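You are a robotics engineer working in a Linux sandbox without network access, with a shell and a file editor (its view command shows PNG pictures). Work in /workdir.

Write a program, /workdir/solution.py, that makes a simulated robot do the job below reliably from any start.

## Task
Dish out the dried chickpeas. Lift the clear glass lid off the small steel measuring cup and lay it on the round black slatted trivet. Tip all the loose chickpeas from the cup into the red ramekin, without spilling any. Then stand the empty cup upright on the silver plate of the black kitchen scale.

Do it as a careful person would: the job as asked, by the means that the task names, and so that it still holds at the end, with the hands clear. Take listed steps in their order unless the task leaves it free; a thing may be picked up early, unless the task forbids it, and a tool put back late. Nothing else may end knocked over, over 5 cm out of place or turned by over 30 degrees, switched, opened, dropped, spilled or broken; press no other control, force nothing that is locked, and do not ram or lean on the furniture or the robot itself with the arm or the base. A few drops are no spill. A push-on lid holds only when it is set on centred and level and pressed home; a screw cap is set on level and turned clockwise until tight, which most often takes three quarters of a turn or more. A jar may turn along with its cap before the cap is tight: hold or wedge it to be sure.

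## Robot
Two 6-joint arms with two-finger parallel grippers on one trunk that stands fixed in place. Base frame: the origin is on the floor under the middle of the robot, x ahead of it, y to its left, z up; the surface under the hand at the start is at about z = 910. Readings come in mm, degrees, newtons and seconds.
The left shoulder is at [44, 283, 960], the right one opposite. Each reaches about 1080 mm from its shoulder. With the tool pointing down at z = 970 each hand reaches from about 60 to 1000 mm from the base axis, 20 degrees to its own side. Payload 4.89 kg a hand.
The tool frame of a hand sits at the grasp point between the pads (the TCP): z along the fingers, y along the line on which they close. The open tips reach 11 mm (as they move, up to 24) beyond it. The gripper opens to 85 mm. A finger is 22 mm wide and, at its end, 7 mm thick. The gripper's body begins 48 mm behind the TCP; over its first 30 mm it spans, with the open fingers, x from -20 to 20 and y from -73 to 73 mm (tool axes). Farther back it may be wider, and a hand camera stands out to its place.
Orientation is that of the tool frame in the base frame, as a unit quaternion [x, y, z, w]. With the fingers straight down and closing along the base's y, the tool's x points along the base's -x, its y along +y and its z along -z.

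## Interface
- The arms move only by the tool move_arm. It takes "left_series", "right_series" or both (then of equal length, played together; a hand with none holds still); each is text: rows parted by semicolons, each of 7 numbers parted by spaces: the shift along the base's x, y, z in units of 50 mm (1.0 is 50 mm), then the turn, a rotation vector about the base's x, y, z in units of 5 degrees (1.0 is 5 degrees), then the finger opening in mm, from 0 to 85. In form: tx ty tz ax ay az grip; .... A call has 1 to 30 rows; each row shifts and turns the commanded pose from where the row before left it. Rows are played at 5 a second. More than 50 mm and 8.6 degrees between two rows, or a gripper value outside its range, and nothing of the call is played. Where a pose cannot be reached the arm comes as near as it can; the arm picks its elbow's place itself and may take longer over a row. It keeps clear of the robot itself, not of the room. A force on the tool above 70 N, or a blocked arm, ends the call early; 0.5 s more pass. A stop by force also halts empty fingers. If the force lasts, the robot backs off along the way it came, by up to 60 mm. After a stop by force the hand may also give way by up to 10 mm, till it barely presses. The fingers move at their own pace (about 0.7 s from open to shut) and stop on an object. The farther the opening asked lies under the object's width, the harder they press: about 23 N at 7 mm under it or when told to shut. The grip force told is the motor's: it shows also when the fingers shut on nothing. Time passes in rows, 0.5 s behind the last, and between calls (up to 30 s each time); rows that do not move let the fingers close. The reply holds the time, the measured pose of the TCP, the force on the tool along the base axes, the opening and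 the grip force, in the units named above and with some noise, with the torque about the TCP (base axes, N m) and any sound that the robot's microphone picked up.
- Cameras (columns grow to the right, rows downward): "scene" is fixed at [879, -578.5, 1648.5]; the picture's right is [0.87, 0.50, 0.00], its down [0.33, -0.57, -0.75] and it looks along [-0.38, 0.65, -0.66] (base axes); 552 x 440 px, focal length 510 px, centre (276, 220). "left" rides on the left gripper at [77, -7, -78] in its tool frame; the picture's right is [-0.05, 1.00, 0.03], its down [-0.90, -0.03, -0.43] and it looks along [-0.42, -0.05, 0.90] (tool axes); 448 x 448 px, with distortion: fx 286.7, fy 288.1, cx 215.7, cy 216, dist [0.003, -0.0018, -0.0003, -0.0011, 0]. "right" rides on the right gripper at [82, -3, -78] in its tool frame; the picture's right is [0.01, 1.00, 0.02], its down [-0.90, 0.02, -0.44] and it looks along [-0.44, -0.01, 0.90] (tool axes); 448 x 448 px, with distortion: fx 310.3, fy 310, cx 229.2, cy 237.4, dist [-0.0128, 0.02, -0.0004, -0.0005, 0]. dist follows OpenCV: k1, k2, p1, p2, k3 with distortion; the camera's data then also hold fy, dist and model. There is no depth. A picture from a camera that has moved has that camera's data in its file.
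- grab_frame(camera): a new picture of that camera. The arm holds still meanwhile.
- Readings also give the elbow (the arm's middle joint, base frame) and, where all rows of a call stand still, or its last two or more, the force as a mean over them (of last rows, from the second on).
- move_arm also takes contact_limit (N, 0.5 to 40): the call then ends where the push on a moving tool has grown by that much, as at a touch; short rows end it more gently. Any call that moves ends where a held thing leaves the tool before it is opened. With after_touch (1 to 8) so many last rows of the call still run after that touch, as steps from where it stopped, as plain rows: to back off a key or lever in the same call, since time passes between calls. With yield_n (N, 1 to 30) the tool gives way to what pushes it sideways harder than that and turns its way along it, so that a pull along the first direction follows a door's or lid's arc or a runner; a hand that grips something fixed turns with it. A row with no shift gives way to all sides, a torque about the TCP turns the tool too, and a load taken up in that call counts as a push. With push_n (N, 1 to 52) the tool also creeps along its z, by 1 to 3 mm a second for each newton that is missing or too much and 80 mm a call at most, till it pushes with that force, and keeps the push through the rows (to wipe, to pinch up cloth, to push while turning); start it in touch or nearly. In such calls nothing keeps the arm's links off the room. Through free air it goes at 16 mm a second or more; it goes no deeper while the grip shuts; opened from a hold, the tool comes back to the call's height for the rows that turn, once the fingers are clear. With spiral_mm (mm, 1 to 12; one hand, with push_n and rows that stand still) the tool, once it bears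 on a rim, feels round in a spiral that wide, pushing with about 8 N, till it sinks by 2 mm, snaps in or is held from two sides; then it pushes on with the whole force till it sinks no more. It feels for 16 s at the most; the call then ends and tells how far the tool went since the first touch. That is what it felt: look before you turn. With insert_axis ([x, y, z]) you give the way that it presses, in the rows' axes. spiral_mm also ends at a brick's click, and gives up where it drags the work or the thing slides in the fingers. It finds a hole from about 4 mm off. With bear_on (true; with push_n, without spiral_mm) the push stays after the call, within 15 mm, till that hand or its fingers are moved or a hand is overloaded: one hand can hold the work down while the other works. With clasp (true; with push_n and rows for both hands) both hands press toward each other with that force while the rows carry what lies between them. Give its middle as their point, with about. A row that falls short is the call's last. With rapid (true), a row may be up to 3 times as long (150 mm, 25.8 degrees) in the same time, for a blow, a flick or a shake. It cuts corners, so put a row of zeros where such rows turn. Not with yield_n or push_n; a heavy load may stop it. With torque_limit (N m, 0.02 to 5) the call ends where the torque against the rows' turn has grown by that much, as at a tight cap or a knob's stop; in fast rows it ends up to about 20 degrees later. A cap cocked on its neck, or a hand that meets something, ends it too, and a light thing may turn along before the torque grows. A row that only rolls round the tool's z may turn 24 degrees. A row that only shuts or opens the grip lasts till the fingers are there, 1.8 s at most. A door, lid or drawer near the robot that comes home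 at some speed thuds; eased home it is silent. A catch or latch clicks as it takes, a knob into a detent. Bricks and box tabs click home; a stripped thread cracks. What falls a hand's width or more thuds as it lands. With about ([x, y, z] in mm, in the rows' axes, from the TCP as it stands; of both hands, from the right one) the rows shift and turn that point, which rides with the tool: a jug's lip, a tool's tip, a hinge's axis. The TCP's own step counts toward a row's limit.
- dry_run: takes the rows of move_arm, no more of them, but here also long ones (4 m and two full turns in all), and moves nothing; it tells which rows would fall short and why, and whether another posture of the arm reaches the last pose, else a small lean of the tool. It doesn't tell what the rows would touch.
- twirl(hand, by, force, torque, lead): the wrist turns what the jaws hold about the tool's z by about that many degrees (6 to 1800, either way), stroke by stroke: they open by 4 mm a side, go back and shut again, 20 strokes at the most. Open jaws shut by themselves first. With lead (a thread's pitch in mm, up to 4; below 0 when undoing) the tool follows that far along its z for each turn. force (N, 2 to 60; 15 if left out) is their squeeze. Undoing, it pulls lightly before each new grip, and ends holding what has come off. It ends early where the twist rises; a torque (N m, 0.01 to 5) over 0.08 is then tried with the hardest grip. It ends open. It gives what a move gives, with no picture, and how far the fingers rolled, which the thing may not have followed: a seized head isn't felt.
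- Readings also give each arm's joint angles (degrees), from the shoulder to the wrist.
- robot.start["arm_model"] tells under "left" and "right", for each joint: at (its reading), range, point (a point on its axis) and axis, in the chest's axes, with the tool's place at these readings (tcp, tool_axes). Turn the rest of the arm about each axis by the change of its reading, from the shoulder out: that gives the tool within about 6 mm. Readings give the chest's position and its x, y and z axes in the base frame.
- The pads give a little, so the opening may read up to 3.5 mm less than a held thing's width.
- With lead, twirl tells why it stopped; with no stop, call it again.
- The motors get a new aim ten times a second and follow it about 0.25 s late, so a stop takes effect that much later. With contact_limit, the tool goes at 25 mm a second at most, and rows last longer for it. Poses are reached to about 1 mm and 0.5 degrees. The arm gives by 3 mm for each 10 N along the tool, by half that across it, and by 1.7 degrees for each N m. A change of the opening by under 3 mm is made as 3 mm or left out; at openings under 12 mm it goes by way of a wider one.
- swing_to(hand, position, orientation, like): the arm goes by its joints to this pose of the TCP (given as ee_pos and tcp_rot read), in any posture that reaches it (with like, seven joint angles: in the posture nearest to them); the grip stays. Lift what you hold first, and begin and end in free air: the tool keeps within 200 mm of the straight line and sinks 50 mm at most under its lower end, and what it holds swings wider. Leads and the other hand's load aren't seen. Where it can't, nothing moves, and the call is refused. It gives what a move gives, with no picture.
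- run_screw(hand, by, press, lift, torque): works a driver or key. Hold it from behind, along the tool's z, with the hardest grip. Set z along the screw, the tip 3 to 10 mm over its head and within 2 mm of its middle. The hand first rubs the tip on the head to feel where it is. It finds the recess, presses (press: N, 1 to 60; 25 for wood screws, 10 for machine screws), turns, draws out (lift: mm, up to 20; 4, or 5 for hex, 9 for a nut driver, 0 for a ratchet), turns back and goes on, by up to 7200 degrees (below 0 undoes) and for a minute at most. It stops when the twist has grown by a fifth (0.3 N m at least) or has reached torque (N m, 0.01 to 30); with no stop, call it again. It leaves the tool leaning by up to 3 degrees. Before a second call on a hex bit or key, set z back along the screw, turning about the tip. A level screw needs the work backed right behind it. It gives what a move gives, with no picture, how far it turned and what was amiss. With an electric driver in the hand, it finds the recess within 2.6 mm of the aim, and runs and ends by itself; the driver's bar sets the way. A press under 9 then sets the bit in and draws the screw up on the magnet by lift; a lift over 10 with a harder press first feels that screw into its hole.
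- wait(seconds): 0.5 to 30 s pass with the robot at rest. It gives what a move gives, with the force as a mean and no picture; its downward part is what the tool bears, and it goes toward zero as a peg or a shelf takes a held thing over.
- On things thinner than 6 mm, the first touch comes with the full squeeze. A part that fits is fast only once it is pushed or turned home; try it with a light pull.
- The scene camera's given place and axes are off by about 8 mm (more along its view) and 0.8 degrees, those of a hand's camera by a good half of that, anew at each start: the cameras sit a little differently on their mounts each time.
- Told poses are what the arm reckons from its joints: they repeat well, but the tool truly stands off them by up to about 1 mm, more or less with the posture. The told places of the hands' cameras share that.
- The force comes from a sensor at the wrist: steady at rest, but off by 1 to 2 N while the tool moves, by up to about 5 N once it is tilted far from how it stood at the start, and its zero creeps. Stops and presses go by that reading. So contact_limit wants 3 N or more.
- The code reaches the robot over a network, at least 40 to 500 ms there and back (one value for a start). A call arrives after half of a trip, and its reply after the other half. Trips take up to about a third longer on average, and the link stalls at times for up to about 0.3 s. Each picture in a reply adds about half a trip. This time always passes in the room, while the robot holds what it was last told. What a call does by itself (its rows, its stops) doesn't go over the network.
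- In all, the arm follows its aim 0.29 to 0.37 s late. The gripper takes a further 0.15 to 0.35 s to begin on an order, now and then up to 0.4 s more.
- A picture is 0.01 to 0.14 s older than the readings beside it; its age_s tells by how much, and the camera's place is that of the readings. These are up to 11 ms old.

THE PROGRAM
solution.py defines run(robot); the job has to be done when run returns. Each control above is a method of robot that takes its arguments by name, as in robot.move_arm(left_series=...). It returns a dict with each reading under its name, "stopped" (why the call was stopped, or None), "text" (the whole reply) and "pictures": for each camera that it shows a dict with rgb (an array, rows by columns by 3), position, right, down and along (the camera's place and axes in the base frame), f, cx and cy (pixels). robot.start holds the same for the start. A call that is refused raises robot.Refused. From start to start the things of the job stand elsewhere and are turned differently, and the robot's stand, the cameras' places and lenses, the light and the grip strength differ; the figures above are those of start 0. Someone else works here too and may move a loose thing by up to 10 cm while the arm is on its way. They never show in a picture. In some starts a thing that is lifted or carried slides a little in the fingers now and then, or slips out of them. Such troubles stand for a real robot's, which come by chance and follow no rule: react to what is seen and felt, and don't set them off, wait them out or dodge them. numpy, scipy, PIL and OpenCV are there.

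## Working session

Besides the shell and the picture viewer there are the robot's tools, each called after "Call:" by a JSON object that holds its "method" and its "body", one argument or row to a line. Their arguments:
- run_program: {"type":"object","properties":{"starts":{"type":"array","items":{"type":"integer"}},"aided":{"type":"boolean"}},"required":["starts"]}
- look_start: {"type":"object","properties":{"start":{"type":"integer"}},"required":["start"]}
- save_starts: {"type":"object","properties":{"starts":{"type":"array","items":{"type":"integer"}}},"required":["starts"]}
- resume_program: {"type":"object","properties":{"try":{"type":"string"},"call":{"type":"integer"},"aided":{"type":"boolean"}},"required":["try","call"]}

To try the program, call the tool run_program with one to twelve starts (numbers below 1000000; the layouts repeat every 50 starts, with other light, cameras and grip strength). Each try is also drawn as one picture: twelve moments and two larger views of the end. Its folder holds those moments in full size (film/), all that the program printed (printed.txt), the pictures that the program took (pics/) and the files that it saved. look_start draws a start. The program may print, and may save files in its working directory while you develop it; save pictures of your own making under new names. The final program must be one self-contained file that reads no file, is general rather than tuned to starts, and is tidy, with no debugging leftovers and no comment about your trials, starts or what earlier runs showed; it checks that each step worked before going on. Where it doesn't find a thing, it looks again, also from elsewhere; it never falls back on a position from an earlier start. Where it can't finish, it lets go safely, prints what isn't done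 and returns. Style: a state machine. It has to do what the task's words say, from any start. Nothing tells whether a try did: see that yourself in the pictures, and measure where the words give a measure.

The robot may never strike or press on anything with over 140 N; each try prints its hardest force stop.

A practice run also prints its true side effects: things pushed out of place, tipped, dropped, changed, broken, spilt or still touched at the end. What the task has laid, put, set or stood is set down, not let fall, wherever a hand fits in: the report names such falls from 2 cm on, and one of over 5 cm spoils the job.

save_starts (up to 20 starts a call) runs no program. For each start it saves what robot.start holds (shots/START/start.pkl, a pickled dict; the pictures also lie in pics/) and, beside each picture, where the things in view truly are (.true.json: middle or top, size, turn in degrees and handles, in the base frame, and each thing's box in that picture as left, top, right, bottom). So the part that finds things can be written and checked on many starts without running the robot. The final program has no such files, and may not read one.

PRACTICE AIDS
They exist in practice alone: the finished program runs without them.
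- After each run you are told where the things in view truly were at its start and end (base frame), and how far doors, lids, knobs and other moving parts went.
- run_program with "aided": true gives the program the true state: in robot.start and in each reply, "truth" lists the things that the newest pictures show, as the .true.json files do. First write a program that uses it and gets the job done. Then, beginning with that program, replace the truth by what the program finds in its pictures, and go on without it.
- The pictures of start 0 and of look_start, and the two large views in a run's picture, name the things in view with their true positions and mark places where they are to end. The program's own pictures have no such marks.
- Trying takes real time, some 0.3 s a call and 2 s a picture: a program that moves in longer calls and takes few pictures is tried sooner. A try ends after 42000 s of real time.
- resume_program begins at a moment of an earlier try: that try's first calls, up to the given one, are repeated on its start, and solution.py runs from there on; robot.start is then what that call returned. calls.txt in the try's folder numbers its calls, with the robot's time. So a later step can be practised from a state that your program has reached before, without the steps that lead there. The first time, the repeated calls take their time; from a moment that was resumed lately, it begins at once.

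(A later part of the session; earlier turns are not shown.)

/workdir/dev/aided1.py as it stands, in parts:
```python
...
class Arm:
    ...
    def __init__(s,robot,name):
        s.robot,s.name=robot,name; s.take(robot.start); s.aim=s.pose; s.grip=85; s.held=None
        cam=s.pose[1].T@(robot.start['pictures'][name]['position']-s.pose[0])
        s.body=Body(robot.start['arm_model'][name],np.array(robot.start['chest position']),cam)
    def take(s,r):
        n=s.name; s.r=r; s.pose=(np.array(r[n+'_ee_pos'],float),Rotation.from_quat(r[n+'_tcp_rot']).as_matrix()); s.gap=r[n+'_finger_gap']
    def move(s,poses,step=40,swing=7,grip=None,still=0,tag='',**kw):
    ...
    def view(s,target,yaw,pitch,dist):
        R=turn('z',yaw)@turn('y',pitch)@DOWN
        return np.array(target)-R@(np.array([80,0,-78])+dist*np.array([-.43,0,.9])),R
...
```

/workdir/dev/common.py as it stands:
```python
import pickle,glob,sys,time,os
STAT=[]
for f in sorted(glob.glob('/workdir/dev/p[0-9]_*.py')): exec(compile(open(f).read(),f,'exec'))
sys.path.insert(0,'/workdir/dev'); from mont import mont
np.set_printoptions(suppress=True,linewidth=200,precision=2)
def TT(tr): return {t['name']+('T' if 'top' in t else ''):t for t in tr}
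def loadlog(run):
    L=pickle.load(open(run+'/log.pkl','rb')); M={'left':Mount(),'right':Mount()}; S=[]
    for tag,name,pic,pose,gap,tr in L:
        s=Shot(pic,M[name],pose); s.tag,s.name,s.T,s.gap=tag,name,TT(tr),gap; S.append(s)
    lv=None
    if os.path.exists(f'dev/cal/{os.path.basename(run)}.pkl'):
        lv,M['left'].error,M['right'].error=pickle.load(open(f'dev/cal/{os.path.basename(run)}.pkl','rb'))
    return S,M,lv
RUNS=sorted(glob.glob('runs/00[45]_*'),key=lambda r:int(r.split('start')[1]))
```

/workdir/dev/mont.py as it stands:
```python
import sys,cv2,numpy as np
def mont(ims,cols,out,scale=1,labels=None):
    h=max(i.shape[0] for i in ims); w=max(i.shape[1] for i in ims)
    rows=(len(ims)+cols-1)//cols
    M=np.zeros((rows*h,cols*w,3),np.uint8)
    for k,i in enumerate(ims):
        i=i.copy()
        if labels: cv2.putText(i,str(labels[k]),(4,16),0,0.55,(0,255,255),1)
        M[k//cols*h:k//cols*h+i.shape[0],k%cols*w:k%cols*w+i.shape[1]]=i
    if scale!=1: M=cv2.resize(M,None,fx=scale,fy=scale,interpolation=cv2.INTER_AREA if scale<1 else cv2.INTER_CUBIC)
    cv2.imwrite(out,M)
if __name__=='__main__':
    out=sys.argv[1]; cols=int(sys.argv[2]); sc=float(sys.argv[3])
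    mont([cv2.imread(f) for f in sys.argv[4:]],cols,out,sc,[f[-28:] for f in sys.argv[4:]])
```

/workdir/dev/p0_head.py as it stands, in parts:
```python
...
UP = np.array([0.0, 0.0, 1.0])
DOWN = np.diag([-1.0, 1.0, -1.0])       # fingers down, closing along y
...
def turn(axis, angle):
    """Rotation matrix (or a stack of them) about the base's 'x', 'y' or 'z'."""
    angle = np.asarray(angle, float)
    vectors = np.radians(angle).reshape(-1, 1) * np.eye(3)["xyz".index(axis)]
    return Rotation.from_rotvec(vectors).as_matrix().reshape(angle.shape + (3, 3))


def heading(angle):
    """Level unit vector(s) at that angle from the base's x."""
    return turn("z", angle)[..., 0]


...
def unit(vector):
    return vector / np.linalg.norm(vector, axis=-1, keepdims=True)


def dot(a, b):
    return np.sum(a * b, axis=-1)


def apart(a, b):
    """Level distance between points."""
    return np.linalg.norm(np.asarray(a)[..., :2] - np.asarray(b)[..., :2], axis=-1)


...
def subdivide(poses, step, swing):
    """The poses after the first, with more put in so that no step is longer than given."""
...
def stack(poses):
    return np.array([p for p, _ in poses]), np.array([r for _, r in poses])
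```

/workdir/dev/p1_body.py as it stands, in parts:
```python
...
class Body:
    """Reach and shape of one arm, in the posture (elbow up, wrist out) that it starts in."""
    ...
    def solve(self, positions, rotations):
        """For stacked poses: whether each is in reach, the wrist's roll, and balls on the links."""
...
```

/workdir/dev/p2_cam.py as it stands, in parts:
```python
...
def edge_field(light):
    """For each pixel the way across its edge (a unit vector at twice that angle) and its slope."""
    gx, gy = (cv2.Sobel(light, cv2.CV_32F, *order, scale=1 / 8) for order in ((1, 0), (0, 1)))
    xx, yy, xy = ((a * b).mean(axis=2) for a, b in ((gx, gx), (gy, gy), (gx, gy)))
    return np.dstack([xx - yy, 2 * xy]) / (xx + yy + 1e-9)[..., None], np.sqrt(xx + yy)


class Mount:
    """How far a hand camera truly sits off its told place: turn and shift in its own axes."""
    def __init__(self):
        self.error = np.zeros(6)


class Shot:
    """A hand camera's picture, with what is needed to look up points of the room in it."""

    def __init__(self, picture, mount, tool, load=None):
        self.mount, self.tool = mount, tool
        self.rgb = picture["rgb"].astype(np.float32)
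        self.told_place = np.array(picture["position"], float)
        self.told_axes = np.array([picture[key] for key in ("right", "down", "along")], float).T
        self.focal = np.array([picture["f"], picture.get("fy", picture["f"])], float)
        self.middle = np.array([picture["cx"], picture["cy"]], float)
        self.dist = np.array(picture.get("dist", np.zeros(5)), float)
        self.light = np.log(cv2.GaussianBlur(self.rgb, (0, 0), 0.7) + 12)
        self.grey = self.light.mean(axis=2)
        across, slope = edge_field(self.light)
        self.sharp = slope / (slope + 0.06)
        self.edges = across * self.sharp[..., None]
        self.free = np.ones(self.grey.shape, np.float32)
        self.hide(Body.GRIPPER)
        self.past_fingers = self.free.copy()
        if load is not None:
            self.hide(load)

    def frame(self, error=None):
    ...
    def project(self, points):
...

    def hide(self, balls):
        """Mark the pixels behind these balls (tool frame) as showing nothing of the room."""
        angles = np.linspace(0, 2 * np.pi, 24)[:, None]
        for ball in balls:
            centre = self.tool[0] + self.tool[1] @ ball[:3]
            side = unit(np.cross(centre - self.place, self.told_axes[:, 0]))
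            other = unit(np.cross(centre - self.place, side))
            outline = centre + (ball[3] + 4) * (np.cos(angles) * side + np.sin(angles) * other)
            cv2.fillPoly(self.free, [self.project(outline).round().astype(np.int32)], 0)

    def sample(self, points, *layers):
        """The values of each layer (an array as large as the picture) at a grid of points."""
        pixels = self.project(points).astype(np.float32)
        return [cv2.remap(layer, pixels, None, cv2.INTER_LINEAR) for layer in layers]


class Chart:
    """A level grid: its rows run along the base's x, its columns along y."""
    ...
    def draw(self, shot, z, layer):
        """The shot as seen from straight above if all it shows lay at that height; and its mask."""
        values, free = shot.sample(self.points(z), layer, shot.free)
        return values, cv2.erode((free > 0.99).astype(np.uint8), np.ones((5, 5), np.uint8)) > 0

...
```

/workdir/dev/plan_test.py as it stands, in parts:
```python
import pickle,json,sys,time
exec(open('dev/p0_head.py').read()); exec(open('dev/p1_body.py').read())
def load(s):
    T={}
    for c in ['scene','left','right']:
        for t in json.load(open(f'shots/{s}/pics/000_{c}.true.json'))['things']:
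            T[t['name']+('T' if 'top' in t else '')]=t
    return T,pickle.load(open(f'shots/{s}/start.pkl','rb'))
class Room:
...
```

View /workdir/v/a.png

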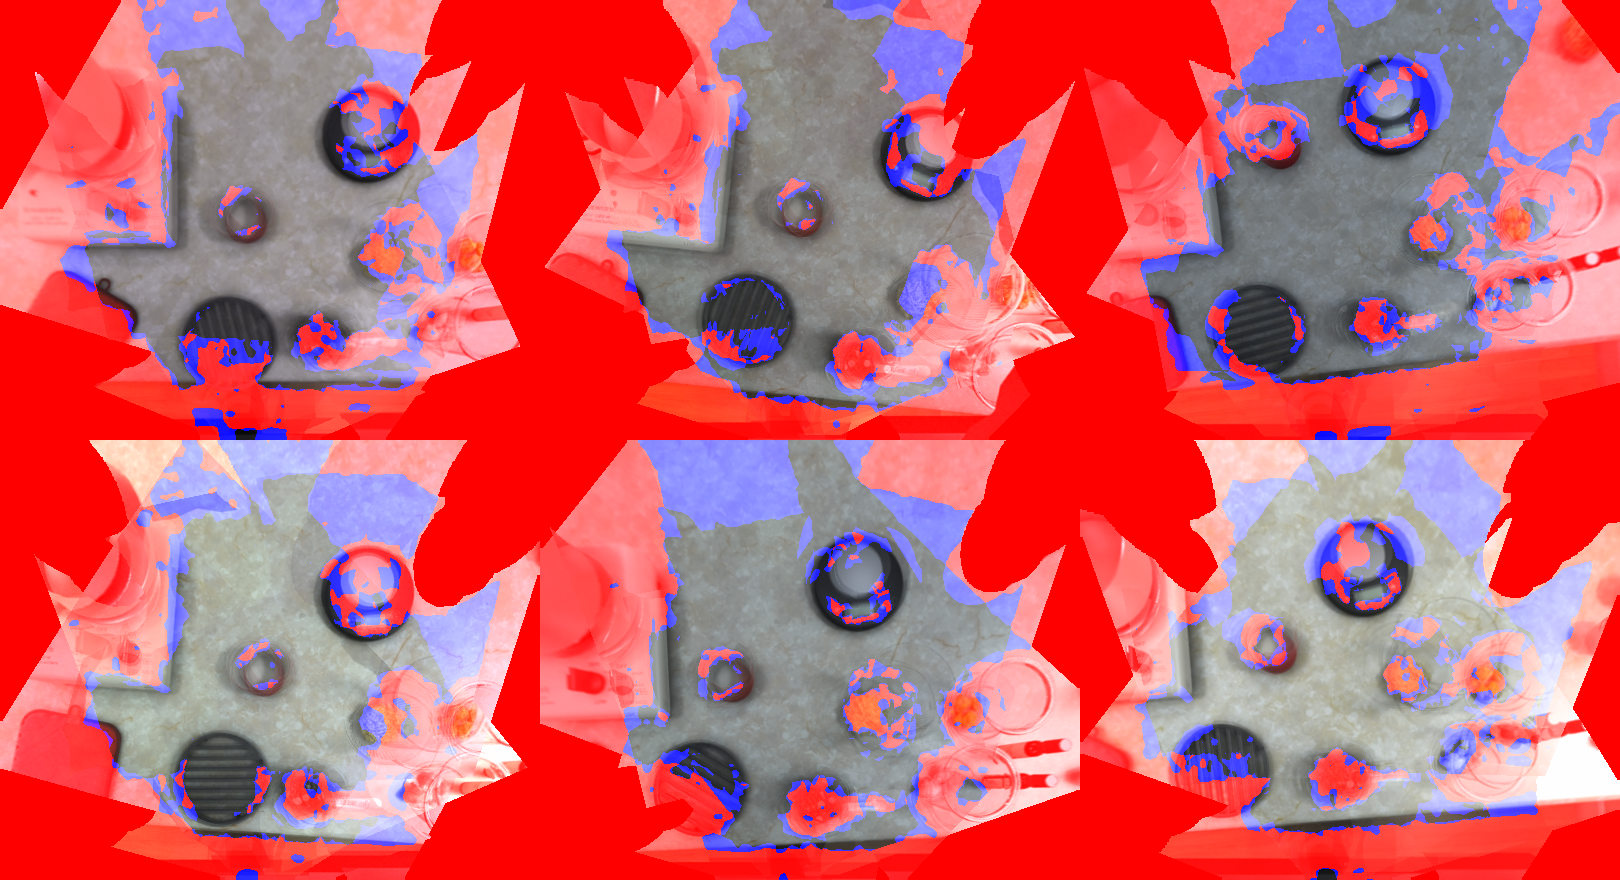

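```bash
cd /workdir; cat > dev/p3_find.py <<'E'
# ---------------------------------------------------------------------------- round things

ROUND = heading(np.arange(0, 360, 5.0))


@dataclass(frozen=True)
class Kind:
    """A sort of round thing: its usual size, the circles (radius, height) that its edges draw,
    and a test of its colours that gives 1 or more where they are right."""
    name: str
    radius: float
    height: float
    circles: tuple
    looks: object = None
    least: float = 0.3          # the least share of its circles that has to show


@dataclass(frozen=True, eq=False)
class Thing:
    """A round thing as it was seen; foot is the middle of its underside."""
    kind: Kind
    foot: np.ndarray
    axes: np.ndarray
    size: float = 1.0
    score: float = 0.0

    def at(self, local):
        return self.foot + self.size * np.asarray(local) @ self.axes.T

    @property
    def top(self):
        return self.at(self.kind.height * UP)

    @property
    def radius(self):
        return self.size * self.kind.radius

    @property
    def lean(self):
        return np.degrees(np.arccos(np.clip(self.axes[2, 2], -1, 1)))


def circles(rings):
    return np.array([radius * ROUND + height * UP for radius, height in rings])


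def tones(shots, thing, *rings):
    """Colours along these circles of a thing, at the places where all of them are in view."""
    samples = [shot.sample(thing.at(circles(rings)), shot.light, shot.free) for shot in shots]
    return np.concatenate([light[:, free.min(axis=0) > 0.99] for light, free in samples], axis=1)


def tint(colours, channel):
    return 1.5 * (colours[..., channel] - colours.mean(axis=-1))


def share(flags):
    return flags.sum() / (flags.size + 4)


def has_gasket(shots, lid):
    blue = tint(tones(shots, lid, (43, 6), (43, 7.5), (42, 8), (48, 4), (35, 17)), 2)
    return share(blue[:3].max(axis=0) - blue[3:].max(axis=0) > 0.08) / 0.15


def has_red_rim(shots, ramekin):
    red = tint(tones(shots, ramekin, (42.5, 46), (43.5, 45), (44, 42), (34, 44)), 0)
    return share(red[:3].max(axis=0) - red[3] > 0.15) / 0.5


def is_steel(shots, cup):
    rim = tones(shots, cup, (39, 52), (40.5, 52), (42, 52), (44, 52))
    coloured = np.maximum(tint(rim, 0) - 0.4, tint(rim, 2) - 0.3).max(axis=0) > 0
    return share(~coloured) / 0.8


def has_slats(shots, trivet):
    points = trivet.at(circles([(radius, 17) for radius in range(20, 80, 7)]))
    samples = [shot.sample(points, shot.edges, shot.free) for shot in shots]
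    aligned = sum(np.linalg.norm(edges[free > 0.99].sum(axis=0)) for edges, free in samples)
    return aligned / (sum(free.sum() for _, free in samples) + 30) / 0.17


def is_bright_on_dark(shots, plate):
    inside, outside = tones(shots, plate, (46, 19), (57, 19)).mean(axis=-1)
    return share(inside - outside > 0.2) / 0.7


LID = Kind("lid", 50.5, 17, ((50.5, 4.7), (43, 8), (42, 12), (39.5, 16.5)), has_gasket, 0.18)
CUP = Kind("cup", 39, 52, ((39, 52),), is_steel, 0.4)
RAMEKIN = Kind("ramekin", 44.5, 46, ((42.5, 44), (44.5, 43), (41, 45.5)), has_red_rim)
TRIVET = Kind("trivet", 90, 18, ((90.5, 13.5), (82.5, 15.5)), has_slats)
PLATE = Kind("scale", 51.5, 19.5, ((51.5, 19),), is_bright_on_dark, 0.45)
BYSTANDERS = (Kind("large bowl", 74, 92, ((73.5, 87), (71.5, 91.5), (69, 89.5))),
              Kind("small bowl", 65, 70, ((58, 67), (63.5, 68))),
              Kind("pan", 100, 128, ((98, 125),)))


def outline(shots, lines):
    """How well sets of lines (set, line, point, xyz) run along edges in the shots: 0 to 1."""
    total, seen = 0.0, 0.15 * lines[0, ..., 0].size
    for shot in shots:
        pixels = shot.project(lines).astype(np.float32)
        u, v = unit(np.gradient(pixels, axis=2) + 1e-6).reshape(len(lines), -1, 2).transpose(2, 0, 1)
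        edges, free = (cv2.remap(layer, pixels.reshape(len(lines), -1, 2), None, cv2.INTER_LINEAR)
                       for layer in (shot.edges, shot.free))
        total += dot(edges[..., 0] * (v * v - u * u) - edges[..., 1] * 2 * u * v, free)
        seen += free.sum(axis=1)
    return total / seen


def showing(shots, thing):
    """The shots that show a good part of the thing."""
    rim = thing.at(circles(thing.kind.circles[:1]))
    return [shot for shot in shots if shot.sample(rim, shot.free)[0].mean() > 0.3]


def refine(shots, thing, shift=2.0, rise=0.0, size=0.015, lean=0.0, tries=120):
    """Fit the thing's circles to the edges; the figures say how far each value may be off."""
    spread = np.array([shift, shift, rise, size, lean, lean])
    local = circles(thing.kind.circles)
    chance = np.random.default_rng(0)
    best = np.zeros(6)
    for reach in (1.0, 0.6, 0.35, 0.2, 0.1):
        values = best + reach * spread * np.vstack([np.zeros(6), chance.normal(size=(tries, 6))])
        feet, sizes = thing.foot + values[:, :3] @ thing.axes.T, thing.size + values[:, 3]
        axes = thing.axes @ turn("x", values[:, 4]) @ turn("y", values[:, 5])
        scores = outline(shots, feet[:, None, None]
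                         + local @ (axes * sizes[:, None, None]).transpose(0, 2, 1)[:, None])
        k = np.argmax(scores)
        best = values[k]
    return Thing(thing.kind, feet[k], axes[k], sizes[k], scores[k])


def circle_map(shots, chart, radius, z):
    """For each cell of the chart: how well a level circle round it runs along edges."""
    half = int(1.06 * radius / chart.cell) + 3
    rows, columns = np.mgrid[-half:half + 1, -half:half + 1] * chart.cell
    band = np.exp(-0.5 * ((np.hypot(rows, columns) - radius) / (0.5 + 0.015 * radius)) ** 2)
    band /= band.sum()
    twice = 2 * np.arctan2(rows, columns)
    field = np.zeros(chart.xy.shape[:2] + (3,), np.float32)
    for shot in shots:
        light, seen = chart.draw(shot, z, shot.light)
        across, slope = edge_field(light)
        field += np.dstack([across * (seen * slope / (slope + 0.06))[..., None], seen])
    first, second, seen = (cv2.filter2D(field[..., i], -1, band * wave, borderType=cv2.BORDER_CONSTANT)
                           for i, wave in enumerate((np.cos(twice), np.sin(twice), 1.0)))
    return (first + second) / (seen + 0.2 * np.sqrt(len(shots)))


def find_all(shots, kind, floor, near=None, within=130):
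    """Things of that kind standing at height floor, the clearest first."""
    reach = within + 1.1 * kind.radius
    chart = Chart(2.0) if near is None else Chart(1.0, near[:2] - reach, near[:2] + reach)
    fit = np.mean([circle_map(shots, chart, radius, floor + height)
                   for radius, height in kind.circles[:2]], axis=0)
    if near is not None:
        fit[apart(chart.xy, near) > within] = 0
    peaks = (fit == ndimage.maximum_filter(fit, int(40 / chart.cell))) & (fit > 0.4 * kind.least)
    found = []
    for spot in chart.xy[peaks][np.argsort(-fit[peaks])[:8]]:
        thing = Thing(kind, np.append(spot, floor), np.eye(3))
        views = showing(shots, thing)
        STAT.append([spot, fit[tuple(((spot-chart.low)/chart.cell).round().astype(int))], kind.looks(views, thing) if views and kind.looks else 0, None, 0])  # DEBUG
        if views and (kind.looks is None or kind.looks(views, thing) > 0.5):
            thing = refine(views, thing)
            STAT[-1][3:] = thing, kind.looks(views, thing) if kind.looks else 1  # DEBUG
            if thing.score > kind.least and (kind.looks is None or kind.looks(views, thing) >= 1):
                found.append(thing)
    return sorted(found, key=lambda thing: -thing.score)


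E
cat > dev/t_find.py <<'E'
exec(open('dev/common.py').read())
def cupc(T): t=T['measuring cup']; return np.array(t['centre'])-42.5*heading(t['yaw'])
for run in RUNS:
    S,M,lv=loadlog(run); S=[s for s in S if s.tag.startswith('survey')]; T={}
    for s in S: T.update(s.T)
    if run==RUNS[0]: print(list(T))
    out=run[-7:]; t=time.time()
    for kind,names in [(LID,['glass jar lid']),(RAMEKIN,['ramekin']),(TRIVET,['trivetT']),(PLATE,['scale plateT']),(BYSTANDERS[0],['ribbed glass bowl']),(BYSTANDERS[1],['shea butter bowl','coconut oil bowl'])]:
        STAT.clear(); F=find_all(S,kind,lv+(52 if kind is LID else 0)); C=[np.array(T[n].get('centre',T[n].get('top'))) for n in names]
        out+=f' |{kind.name[:3]}'; wrong=[]
        for spot,fit,lk,th,lk2 in STAT:
            if min(apart(spot,c) for c in C)<10 and th: out+=' e%.1f s%.2f %.2f %.2f L%.1f'%(min(apart(th.foot,c) for c in C),th.size,fit,th.score,lk2)
            elif th: wrong.append((th.score*min(lk2,1),th.score,lk2))
        if wrong: out+=' (%.2f L%.1f)'%max(wrong)[1:]
    print(out,'%.0fs'%(time.time()-t))
E
python dev/t_find.py
```

```text
['glass jar lid', 'trivetT', 'measuring cup', 'ramekin', 'scale plateT', 'ribbed glass bowl', 'pot holder', 'scale power button', 'coconut oil bowl', 'coconut oil lump', 'scale tare button', 'shea butter bowl', 'shea butter lump', 'lavender bottle cap', 'kitchen scale', 'trivet', 'tea tree bottle cap', 'hot plate dial', 'tea tree oil bottle', 'shallow saucepan', 'electric hot plate']
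_start1 |lid e0.9 s1.01 0.44 0.46 L4.1 |ram e1.6 s1.00 0.49 0.52 L1.0 |tri e1.1 s1.00 0.44 0.51 L1.7 (0.18 L0.5) |sca e0.5 s1.01 0.69 0.78 L1.4 |lar e0.8 s1.00 0.46 0.47 L1.0 (0.28 L1.0) |sma e2.2 s0.99 0.31 0.44 L1.0 e0.6 s1.01 0.18 0.33 L1.0 (0.26 L1.0) 4s
_start2 |lid e0.5 s1.01 0.40 0.46 L4.0 |ram e0.0 s1.00 0.55 0.59 L1.2 |tri e1.2 s1.00 0.45 0.55 L1.9 (0.55 L0.6) |sca e1.2 s1.01 0.67 0.80 L1.4 |lar e0.2 s1.00 0.43 0.51 L1.0 (0.25 L1.0) |sma e0.5 s0.99 0.33 0.44 L1.0 e4.1 s0.99 0.32 0.44 L1.0 (0.25 L1.0) 4s
_start3 |lid e0.2 s1.01 0.37 0.47 L4.5 |ram e1.1 s1.00 0.55 0.60 L1.4 |tri e0.5 s1.00 0.45 0.57 L1.7 (0.50 L0.5) |sca e0.6 s1.00 0.67 0.80 L1.4 (0.28 L0.5) |lar e0.5 s1.00 0.38 0.47 L1.0 (0.33 L1.0) |sma e4.0 s1.00 0.31 0.45 L1.0 (0.28 L1.0) 4s
_start4 |lid e0.5 s1.00 0.45 0.48 L4.0 |ram e1.7 s1.00 0.50 0.54 L1.2 |tri e1.4 s1.00 0.46 0.51 L1.9 (0.27 L1.3) |sca e1.5 s1.00 0.72 0.81 L1.4 (0.36 L0.8) |lar e0.2 s1.00 0.48 0.53 L1.0 (0.42 L1.0) |sma e2.2 s0.97 0.34 0.45 L1.0 e0.3 s1.00 0.28 0.46 L1.0 (0.39 L1.0) 4s
_start5 |lid e0.1 s1.01 0.37 0.45 L4.0 |ram e1.7 s0.99 0.52 0.58 L1.2 |tri e0.4 s1.00 0.43 0.53 L1.6 (0.54 L0.6) |sca e0.4 s1.00 0.71 0.82 L1.4 |lar e0.2 s1.00 0.42 0.50 L1.0 (0.32 L1.0) |sma e1.6 s0.98 0.34 0.45 L1.0 e0.2 s0.98 0.33 0.47 L1.0 (0.25 L1.0) 4s
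_start6 |lid e1.2 s1.00 0.42 0.47 L4.1 |ram e0.7 s1.02 0.55 0.62 L1.8 |tri e1.1 s1.00 0.42 0.52 L2.0 (0.19 L0.8) |sca e1.5 s1.00 0.71 0.82 L1.4 (0.24 L0.6) |lar e0.7 s1.00 0.53 0.56 L1.0 (0.26 L1.0) |sma e0.5 s0.99 0.39 0.49 L1.0 e0.4 s1.00 0.38 0.49 L1.0 (0.27 L1.0) 4s
_start7 |lid e0.3 s1.01 0.40 0.47 L4.2 (0.24 L0.8) |ram e1.1 s1.00 0.55 0.59 L1.4 |tri e0.3 s1.00 0.47 0.59 L1.6 (0.25 L0.9) |sca e0.8 s1.00 0.68 0.81 L1.4 (0.41 L0.5) |lar e0.9 s1.00 0.39 0.49 L1.0 (0.38 L1.0) |sma e1.6 s0.99 0.31 0.49 L1.0 e0.9 s1.01 0.31 0.52 L1.0 (0.28 L1.0) 3s
_start8 |lid e0.5 s1.01 0.43 0.47 L4.1 |ram e1.6 s1.01 0.53 0.58 L1.5 |tri e1.2 s1.00 0.43 0.51 L1.8 (0.18 L0.6) |sca e1.9 s0.99 0.72 0.82 L1.4 |lar e0.9 s1.00 0.47 0.53 L1.0 (0.23 L1.0) |sma e1.1 s0.99 0.35 0.44 L1.0 e2.0 s1.00 0.32 0.43 L1.0 (0.22 L1.0) 4s
_start9 |lid e0.4 s1.01 0.42 0.45 L4.0 |ram e1.1 s1.00 0.51 0.55 L1.4 |tri e0.6 s1.00 0.43 0.53 L1.7 (0.17 L0.8) |sca e1.4 s1.01 0.72 0.81 L1.4 |lar e0.2 s1.00 0.49 0.53 L1.0 (0.27 L1.0) |sma e1.1 s0.99 0.34 0.42 L1.0 e0.7 s0.99 0.34 0.44 L1.0 (0.23 L1.0) 4s
start10 |lid e0.6 s1.00 0.45 0.49 L4.5 |ram e1.0 s0.99 0.52 0.56 L1.4 |tri e1.5 s1.00 0.42 0.52 L1.9 (0.53 L0.6) |sca e0.7 s1.01 0.69 0.81 L1.4 (0.28 L0.6) |lar e0.3 s1.00 0.52 0.56 L1.0 (0.24 L1.0) |sma e0.8 s0.99 0.37 0.44 L1.0 e0.1 s1.00 0.32 0.42 L1.0 (0.25 L1.0) 4s
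start11 |lid e0.6 s1.01 0.42 0.45 L3.9 |ram e1.3 s1.00 0.49 0.53 L1.3 |tri e1.0 s1.01 0.43 0.52 L2.0 (0.56 L0.6) |sca e2.3 s1.01 0.70 0.80 L1.4 |lar e0.4 s1.00 0.48 0.52 L1.0 (0.34 L1.0) |sma e0.9 s0.99 0.33 0.41 L1.0 e0.3 s1.00 0.31 0.37 L1.0 (0.26 L1.0) 4s
start13 |lid e0.8 s1.00 0.39 0.45 L3.8 |ram e0.6 s1.02 0.53 0.56 L1.5 |tri e1.5 s1.00 0.43 0.52 L1.7 |sca e1.7 s1.01 0.71 0.79 L1.4 |lar e0.4 s1.00 0.49 0.53 L1.0 (0.29 L1.0) |sma e1.2 s0.98 0.37 0.45 L1.0 e1.2 s1.00 0.36 0.44 L1.0 (0.25 L1.0) 3s
start16 |lid e1.3 s1.01 0.45 0.48 L4.3 |ram e1.8 s0.98 0.49 0.53 L1.1 |tri e0.1 s1.00 0.45 0.54 L1.8 (0.51 L0.7) |sca e1.1 s1.01 0.62 0.77 L1.4 |lar e1.2 s1.00 0.45 0.52 L1.0 (0.35 L1.0) |sma e1.2 s1.01 0.26 0.45 L1.0 e5.2 s0.96 0.18 0.41 L1.0 (0.36 L1.0) 3s
start19 |lid e0.9 s1.01 0.38 0.46 L4.0 |ram e0.3 s1.00 0.50 0.55 L1.2 |tri e0.5 s1.00 0.43 0.52 L1.5 (0.53 L0.5) |sca e0.9 s1.01 0.68 0.79 L1.4 (0.23 L0.8) |lar e1.1 s0.99 0.45 0.48 L1.0 (0.32 L1.0) |sma e1.8 s0.96 0.33 0.42 L1.0 e1.4 s0.98 0.28 0.37 L1.0 (0.26 L1.0) 3s
```

```bash
cd /workdir; python - <<'E'
s=open('dev/p2_cam.py').read()
s=s.replace('''    def __init__(self, picture, mount, tool, load=None):''','''    def __init__(self, picture, mount, tool):''')
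s=s.replace('''        self.hide(Body.GRIPPER)
        self.past_fingers = self.free.copy()
        if load is not None:
            self.hide(load)
''','''        for *centre, radius in Body.GRIPPER:
            self.hide(tool[0] + tool[1] @ centre + (radius + 4) * BALL)
''')
a=s.index('    def hide(self, balls):'); b=s.index('    def sample(self')
s=s[:a]+'''    def hide(self, points):
        """Mark the pixels behind a body with these corners as showing nothing of the room."""
        points = points[(points - self.place) @ self.told_axes[:, 2] > 10]
        if len(points):
            corners = self.project(points).round().astype(np.int32)
            cv2.fillConvexPoly(self.free, cv2.convexHull(corners), 0)

'''+s[b:]
open('dev/p2_cam.py','w').write(s)
s=open('dev/p0_head.py').read()
s=s.rstrip('\n')+'''


def circles(rings):
    """Points (circle, point, xyz) on circles round the z axis, given as (radius, height)."""
    return np.array([radius * heading(np.arange(0, 360, 5)) + height * UP
                     for radius, height in rings])


BALL = circles((np.cos(angle), np.sin(angle)) for angle in np.linspace(-1.5, 1.5, 11))


'''
open('dev/p0_head.py','w').write(s)
s=open('dev/p3_find.py').read()
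s=s.replace('''ROUND = heading(np.arange(0, 360, 5.0))


''','').replace('''def circles(rings):
    return np.array([radius * ROUND + height * UP for radius, height in rings])


''','')
s=s.replace('''    red = tint(tones(shots, ramekin, (42.5, 46), (43.5, 45), (44, 42), (34, 44)), 0)
    return share(red[:3].max(axis=0) - red[3] > 0.15) / 0.5''','''    red = tint(tones(shots, ramekin, (34, 44), *((radius, 44) for radius in range(40, 48))), 0)
    return share(red[1:].max(axis=0) - red[0] > 0.15) / 0.5''')
open('dev/p3_find.py','w').write(s)
E
cat > dev/t_close.py <<'E'
exec(open('dev/common.py').read())
def cupc(T): t=T['measuring cup']; return np.array(t['centre'])-42.5*heading(t['yaw'])
G=turn('z',180)@turn('y',53)@DOWN
R={}; rng=np.random.default_rng(1)
for run in RUNS:
    S,M,lv=loadlog(run); T={}
    for s in S:
        T.update(s.T); s.T=dict(T)
        if s.tag in ('cupheld','ramlook','pour60','poured','scalelook'): s.hide(s.pose[0]+circles([(43,6)])@G@s.pose[1].T)
        if s.tag=='lidheld': s.hide(s.pose[0]+circles([(53,15)])@s.pose[1].T)
    for kind,name,fl,tags in [(LID,'glass jar lid',52,['lid0','lid1','lid2',('lid0','lid1')]),(LID,'glass jar lid',17.5,['lidlaid','cup1']),(TRIVET,'trivetT',0,['lidheld','lidlaid']),(CUP,0,0,['cup0','cup1',('cup0','cup1'),'lost']),(CUP,0,19.5,['end']),(RAMEKIN,'ramekin',0,['ramlook','pour60','poured',('survey0','survey1','survey2','survey3')]),(PLATE,'scale plateT',0,['scalelook']),(BYSTANDERS[2],'shallow saucepan',0,[('survey0','survey1','survey2')])]:
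        for tag in tags:
            V=[s for s in S if s.tag in (tag if isinstance(tag,tuple) else (tag,))]
            if 'survey0' not in tag: V=V[:len(tag) if isinstance(tag,tuple) else 1]
            if not V: continue
            T=V[-1].T; c=np.array(T[name].get('centre',T[name].get('top'))) if name else cupc(T)
            t=time.time(); STAT.clear(); F=find_all(V,kind,lv+fl,c+60*heading(rng.uniform(0,360)))
            r=R.setdefault((kind.name,str(tag)),[])
            if not F: r.append([np.nan]*8); print('miss',run,kind.name,tag,[(round(x[1],2),round(x[2],1),x[3] and round(x[3].score,2),round(x[4],1)) for x in STAT if apart(x[0],c)<10]); continue
            f=F[0]; r.append([apart(f.foot,c),abs((f.foot-c)@V[-1].pose[1][:,1]),f.size,f.score,kind.looks(V,f) if kind.looks else 1,F[1].score if F[1:] else 0,[x[1] for x in STAT if x[3] is f][0],time.time()-t])
print('err, erry, size, score, looks, second, coarse, t')
for k,r in R.items(): r=np.array(r); print(k,len(r),'min',np.nanmin(r,0)[2:7],'max',np.nanmax(r,0),'med',np.nanmedian(r,0)[:2])
E
python dev/t_close.py
```

```text
Traceback (most recent call last):
  File "/workdir/dev/t_close.py", line 10, in <module>
    if s.tag=='lidheld': s.hide(s.pose[0]+circles([(53,15)])@s.pose[1].T)
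                                ^^^^^^
AttributeError: 'Shot' object has no attribute 'pose'
```

```bash
cd /workdir; sed -i 's/\.pose\[/.tool[/g' dev/t_close.py; python dev/t_close.py
```

```text
miss runs/004_start1 trivet lidlaid [(np.float64(0.38), np.float32(1.0), np.float32(0.55), np.float32(1.0))]
miss runs/004_start1 ramekin ramlook [(np.float64(0.41), np.float64(0.9), np.float32(0.45), np.float64(0.9))]
miss runs/004_start1 pan ('survey0', 'survey1', 'survey2') []
miss runs/005_start4 lid cup1 []
miss runs/005_start4 pan ('survey0', 'survey1', 'survey2') []
miss runs/004_start5 pan ('survey0', 'survey1', 'survey2') []
miss runs/005_start6 lid cup1 []
miss runs/005_start6 trivet lidlaid [(np.float64(0.4), np.float32(1.0), np.float32(0.57), np.float32(1.0))]
miss runs/005_start6 pan ('survey0', 'survey1', 'survey2') []
miss runs/005_start9 lid cup1 []
miss runs/005_start9 trivet lidheld [(np.float64(0.35), np.float32(0.9), np.float32(0.52), np.float32(0.9))]
miss runs/005_start9 pan ('survey0', 'survey1', 'survey2') []
miss runs/005_start10 pan ('survey0', 'survey1', 'survey2') []Traceback (most recent call last):
  File "/workdir/dev/t_close.py", line 16, in <module>
    T=V[-1].T; c=np.array(T[name].get('centre',T[name].get('top'))) if name else cupc(T)
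                          ~^^^^^^
KeyError: 'shallow saucepan'
```

```bash
cd /workdir; python dev/mont.py v/a.png 3 1 shots/{0,3,4,9,12,17}/pics/000_scene.png; python - <<'E'
import json
for s in (0,3,4,9):
  for t in json.load(open(f'/workdir/shots/{s}/pics/000_scene.true.json'))['things']:
    if t['name'] in('shallow saucepan','electric hot plate'): print(s,{k:v for k,v in t.items() if k!='box'})
E
```

```text
(no output)
```

View /workdir/v/a.png

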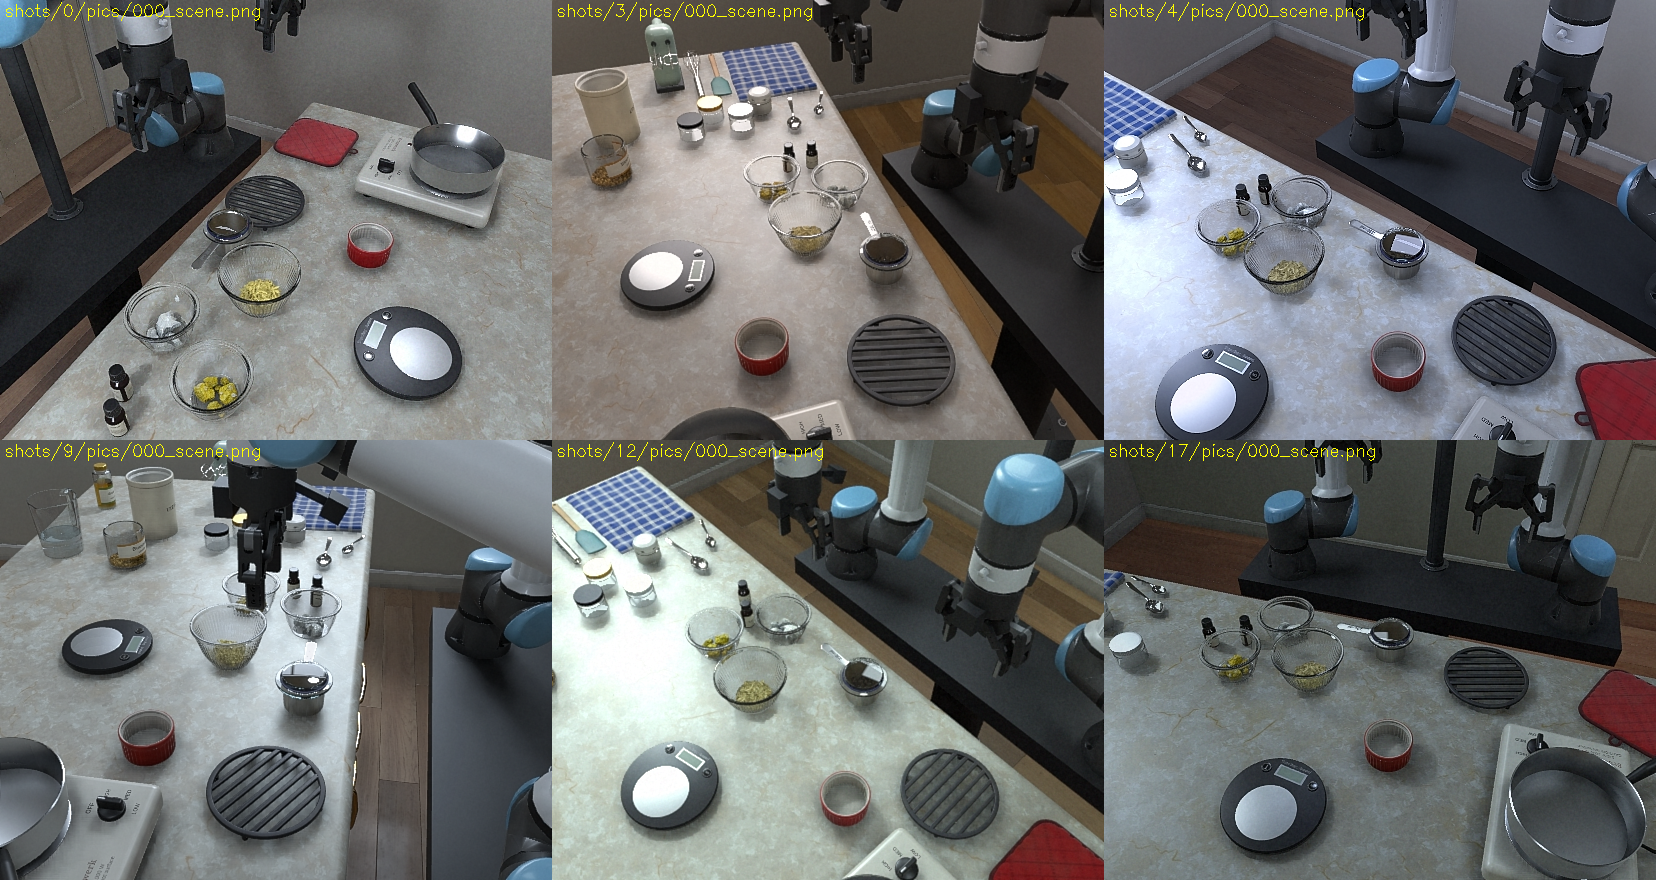

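```bash
cd /workdir; cat > dev/cover.py <<'E'
exec(open('dev/common.py').read())
d=pickle.load(open('shots/0/start.pkl','rb'))
V={'right':[(850,-40,0,26),(850,-300,0,26),(560,-250,0,10),(520,-200,-90,0),(740,-120,-90,0),(700,60,-125,-20),(480,0,-125,-5)],
   'left':[(850,40,0,26),(850,300,0,26),(560,250,0,10),(520,200,90,0),(740,300,90,0),(700,-20,125,-20),(480,0,125,-5)]}
ch=Chart(2.0); cnt=0; cnt2=0
for n in V:
    p=d['pictures'][n]; P0=np.array(d[n+'_ee_pos']); R0=Rotation.from_quat(d[n+'_tcp_rot']).as_matrix()
    cam=R0.T@(p['position']-P0); B=Body(d['arm_model'][n],np.array(d['chest position']),cam); poses=[(P0,R0)]
    for x,y,yaw,sl in V[n]:
        R=turn('z',yaw)@turn('y',26-sl)@DOWN; P=np.array([x,y,910])-R@(cam+440*R0.T@p['along']); poses.append((P,R))
        q=dict(p,position=P+R@cam,**{k:R@R0.T@p[k] for k in('right','down','along')})
        s=Shot(q,Mount(),(P,R)); cnt=cnt+(ch.draw(s,910,s.grey)[1]&(apart(ch.xy,s.place)<480)); cnt2=cnt2+(ch.draw(s,1020,s.grey)[1]&(apart(ch.xy,s.place)<480))
        r=B.solve(*stack(subdivide(poses[-2:],20,5))); print(n,P.round(),r[0].all(),r[1][-1].round(),B.solve(*stack([(P+[40,0,20],R)]))[0])
mont([cv2.applyColorMap((np.clip(c,0,6)*42).astype(np.uint8)[::-1,::-1].copy(),cv2.COLORMAP_JET) for c in(cnt,cnt2)],2,'v/a.png')
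print([(np.round(pickle.load(open(f'shots/{s}/start.pkl','rb'))[n+'_ee_pos'])) for s in range(0,20,3) for n in V])
E
python dev/cover.py
```

```text
right [ 739.  -33. 1227.] False 20.0 [False]
right [ 739. -293. 1227.] False -1.0 [False]
right [ 540. -243. 1246.] True 4.0 [ True]
right [ 527. -239. 1244.] True 82.0 [ True]
right [ 747. -159. 1244.] True 92.0 [False]
right [ 619.  -68. 1211.] True 144.0 [ True]
right [ 447.  -60. 1239.] True 149.0 [ True]
left [ 740.   69. 1230.] False -17.0 [False]
left [ 740.  329. 1230.] False 4.0 [False]
left [ 543.  279. 1247.] True -1.0 [ True]
left [ 491.  242. 1245.] True -81.0 [ True]
left [ 711.  342. 1245.] True -74.0 [ True]
left [ 588.   89. 1211.] True -142.0 [ True]
left [ 416.   41. 1240.] True -153.0 [ True]
[array([ 379.,  -84., 1229.]), array([ 406.,  245., 1269.]), array([ 420., -222., 1270.]), array([ 368.,  122., 1271.]), array([ 381.,  -71., 1233.]), array([ 484.,  282., 1256.]), array([ 466.,  -86., 1202.]), array([ 427.,  207., 1260.]), array([ 446., -162., 1241.]), array([ 426.,  209., 1250.]), array([ 512., -282., 1229.]), array([ 318.,  223., 1334.]), array([ 359., -147., 1294.]), array([ 348.,  171., 1321.])]
```

View /workdir/v/a.png

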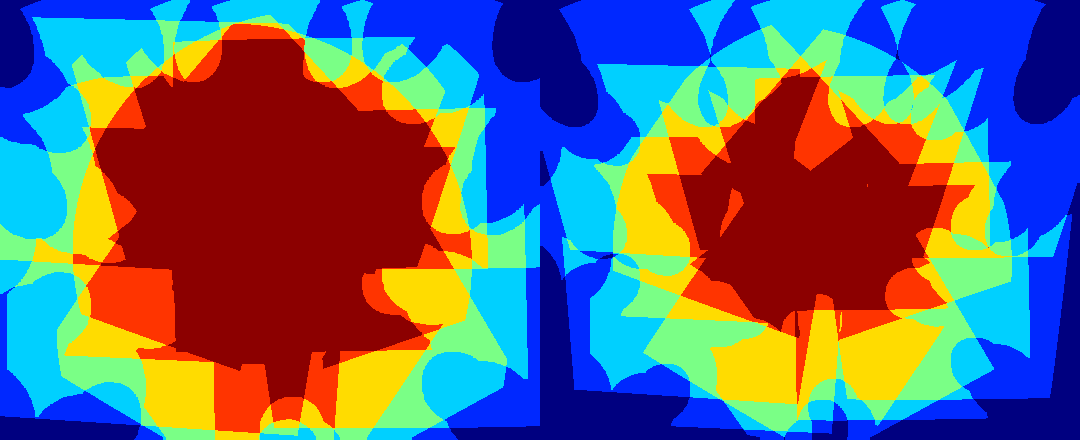

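```bash
cd /workdir; cat > dev/t_hand.py <<'E'
exec(open('dev/common.py').read())
G=turn('z',180)@turn('y',53)@DOWN
A=0;A2=0;n=0; rs=np.arange(28,43,.5); ims=[]
for run in RUNS:
    S,M,lv=loadlog(run)
    for s in S:
        if s.tag in('scalelook','ramlook') and s.T['measuring cup']['tilt']<2:
            t=s.T['measuring cup']; c=np.array(t['centre'])-42.5*heading(t['yaw'])-26*UP
            v=np.array([outline([s],c+circles([(r,h) for r in rs])[:,None]) for h in (1,3,50,52)])
            if s.tag=='ramlook': A2=A2+v
            else: A=A+v; n+=1
    for tag in ('pour60','pour115','poured'):
        s=[s for s in S if s.tag==tag][-1]; ims.append(s.rgb[215:,85:385,::-1].astype(np.uint8))
print(rs); print(A/n); print(A2/n)
mont(ims,6,'v/a.png',.9)
E
python dev/t_hand.py; grep -A4 "left the tool" runs/005_start4/printed.txt | cut -c1-250;  grep -B1 -A2 "left the tool" runs/005_start1[69]/printed.txt | cut -c1-250
```

```text
[28.  28.5 29.  29.5 30.  30.5 31.  31.5 32.  32.5 33.  33.5 34.  34.5 35.  35.5 36.  36.5 37.  37.5 38.  38.5 39.  39.5 40.  40.5 41.  41.5 42.  42.5]
[[-0.01  0.01  0.03  0.06  0.08  0.1   0.12  0.13  0.14  0.15  0.15  0.18  0.21  0.24  0.27  0.3   0.32  0.32  0.28  0.21  0.14  0.09  0.04  0.01 -0.01 -0.03 -0.04 -0.04 -0.04 -0.05]
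 [ 0.01  0.03  0.06  0.08  0.1   0.12  0.13  0.14  0.14  0.16  0.17  0.19  0.23  0.26  0.29  0.31  0.32  0.28  0.21  0.15  0.09  0.04  0.01 -0.02 -0.03 -0.04 -0.04 -0.05 -0.05 -0.05]
 [ 0.04  0.04  0.03  0.03  0.02  0.01  0.   -0.   -0.01 -0.01 -0.01 -0.    0.    0.    0.02  0.08  0.15  0.22  0.26  0.25  0.25  0.29  0.33  0.34  0.37  0.32  0.21  0.11 -0.   -0.05]
 [ 0.03  0.04  0.03  0.02  0.02  0.01  0.   -0.   -0.   -0.    0.    0.01  0.02  0.06  0.13  0.19  0.22  0.23  0.23  0.28  0.33  0.34  0.34  0.3   0.25  0.13  0.04 -0.02 -0.04 -0.05]]
[[ 0.04  0.   -0.06 -0.12 -0.15 -0.15 -0.12 -0.08 -0.04 -0.01  0.03  0.06  0.08  0.13  0.2   0.34  0.46  0.48  0.45  0.39  0.35  0.3   0.26  0.22  0.17  0.13  0.1   0.08  0.07  0.06]
 [ 0.03 -0.03 -0.1  -0.14 -0.15 -0.12 -0.09 -0.05 -0.01  0.03  0.06  0.08  0.12  0.19  0.32  0.46  0.49  0.45  0.4   0.35  0.31  0.26  0.22  0.17  0.13  0.1   0.08  0.06  0.05  0.05]
 [ 0.13  0.13  0.13  0.13  0.11  0.1   0.08  0.06  0.05  0.04  0.03  0.04  0.04  0.05  0.07  0.11  0.2   0.3   0.37  0.35  0.3   0.32  0.43  0.51  0.51  0.45  0.33  0.17  0.04 -0.02]
 [ 0.13  0.13  0.12  0.11  0.1   0.08  0.07  0.05  0.04  0.04  0.04  0.05  0.06  0.1   0.17  0.26  0.32  0.35  0.31  0.3   0.39  0.48  0.51  0.47  0.37  0.21  0.05 -0.01 -0.03 -0.03]]
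r lift 84.8 [ 441.  -33. 1024.] err 0.5 gap 55.4 0.2 Fz -0.9  inhand [-73.8  36.3  41.1] tilt 0 stopped in row 8 (right hand): the held thing left the tool; the commanded pose is now the measured one [('stopped in row 8 (right hand)', 'the held thing
r lost 87.0 [ 441.  -33. 1024.] err 0.1 gap 55.4 0.1 Fz -1.1   
r  88.6 [ 442.  -33. 1024.] err 0.1 gap 85.0 0.1 Fz -1.0   
r  89.7 [ 441.  -33. 1064.] err 0.5 gap 85.0 0.0 Fz -0.7   
r cuplook 91.3 [ 441.  -74. 1028.] err 0.5 gap 85.0 0.0 Fz -0.7   
runs/005_start16/printed.txt-r grip 92.2 [469. -94. 959.] err 0.6 gap 79.0 38.3 Fz -0.8  inhand [-37.3  22.9 -16.5] tilt 0  
runs/005_start16/printed.txt:r lift 94.4 [ 469.  -94. 1021.] err 2.0 gap 55.1 0.1 Fz -3.3  inhand [-71.4  29.8  41.7] tilt 0 stopped in row 7 (right hand): the held thing left the tool; the commanded pose is now the measured one [('stopped in row 7 (
runs/005_start16/printed.txt-r lost 97.0 [ 469.  -94. 1021.] err 0.1 gap 55.1 0.0 Fz -3.1   
runs/005_start16/printed.txt-r  98.7 [ 469.  -94. 1021.] err 0.1 gap 85.1 0.1 Fz -3.4   
--
runs/005_start19/printed.txt-r grip 77.2 [482.   6. 963.] err 0.6 gap 79.2 27.7 Fz 0.8  inhand [-37.1  22.8 -17.3] tilt 0  
runs/005_start19/printed.txt:r lift 79.2 [ 482.    6. 1026.] err 1.6 gap 55.2 0.1 Fz -0.2  inhand [-70.4  37.6  43.2] tilt 0 stopped in row 8 (right hand): the held thing left the tool; the commanded pose is now the measured one [('stopped in row 8 (
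runs/005_start19/printed.txt-r lost 81.3 [ 482.    6. 1027.] err 0.2 gap 55.2 0.0 Fz -0.5   
runs/005_start19/printed.txt-r  82.8 [ 482.    6. 1027.] err 0.2 gap 85.1 0.0 Fz -0.6   
```

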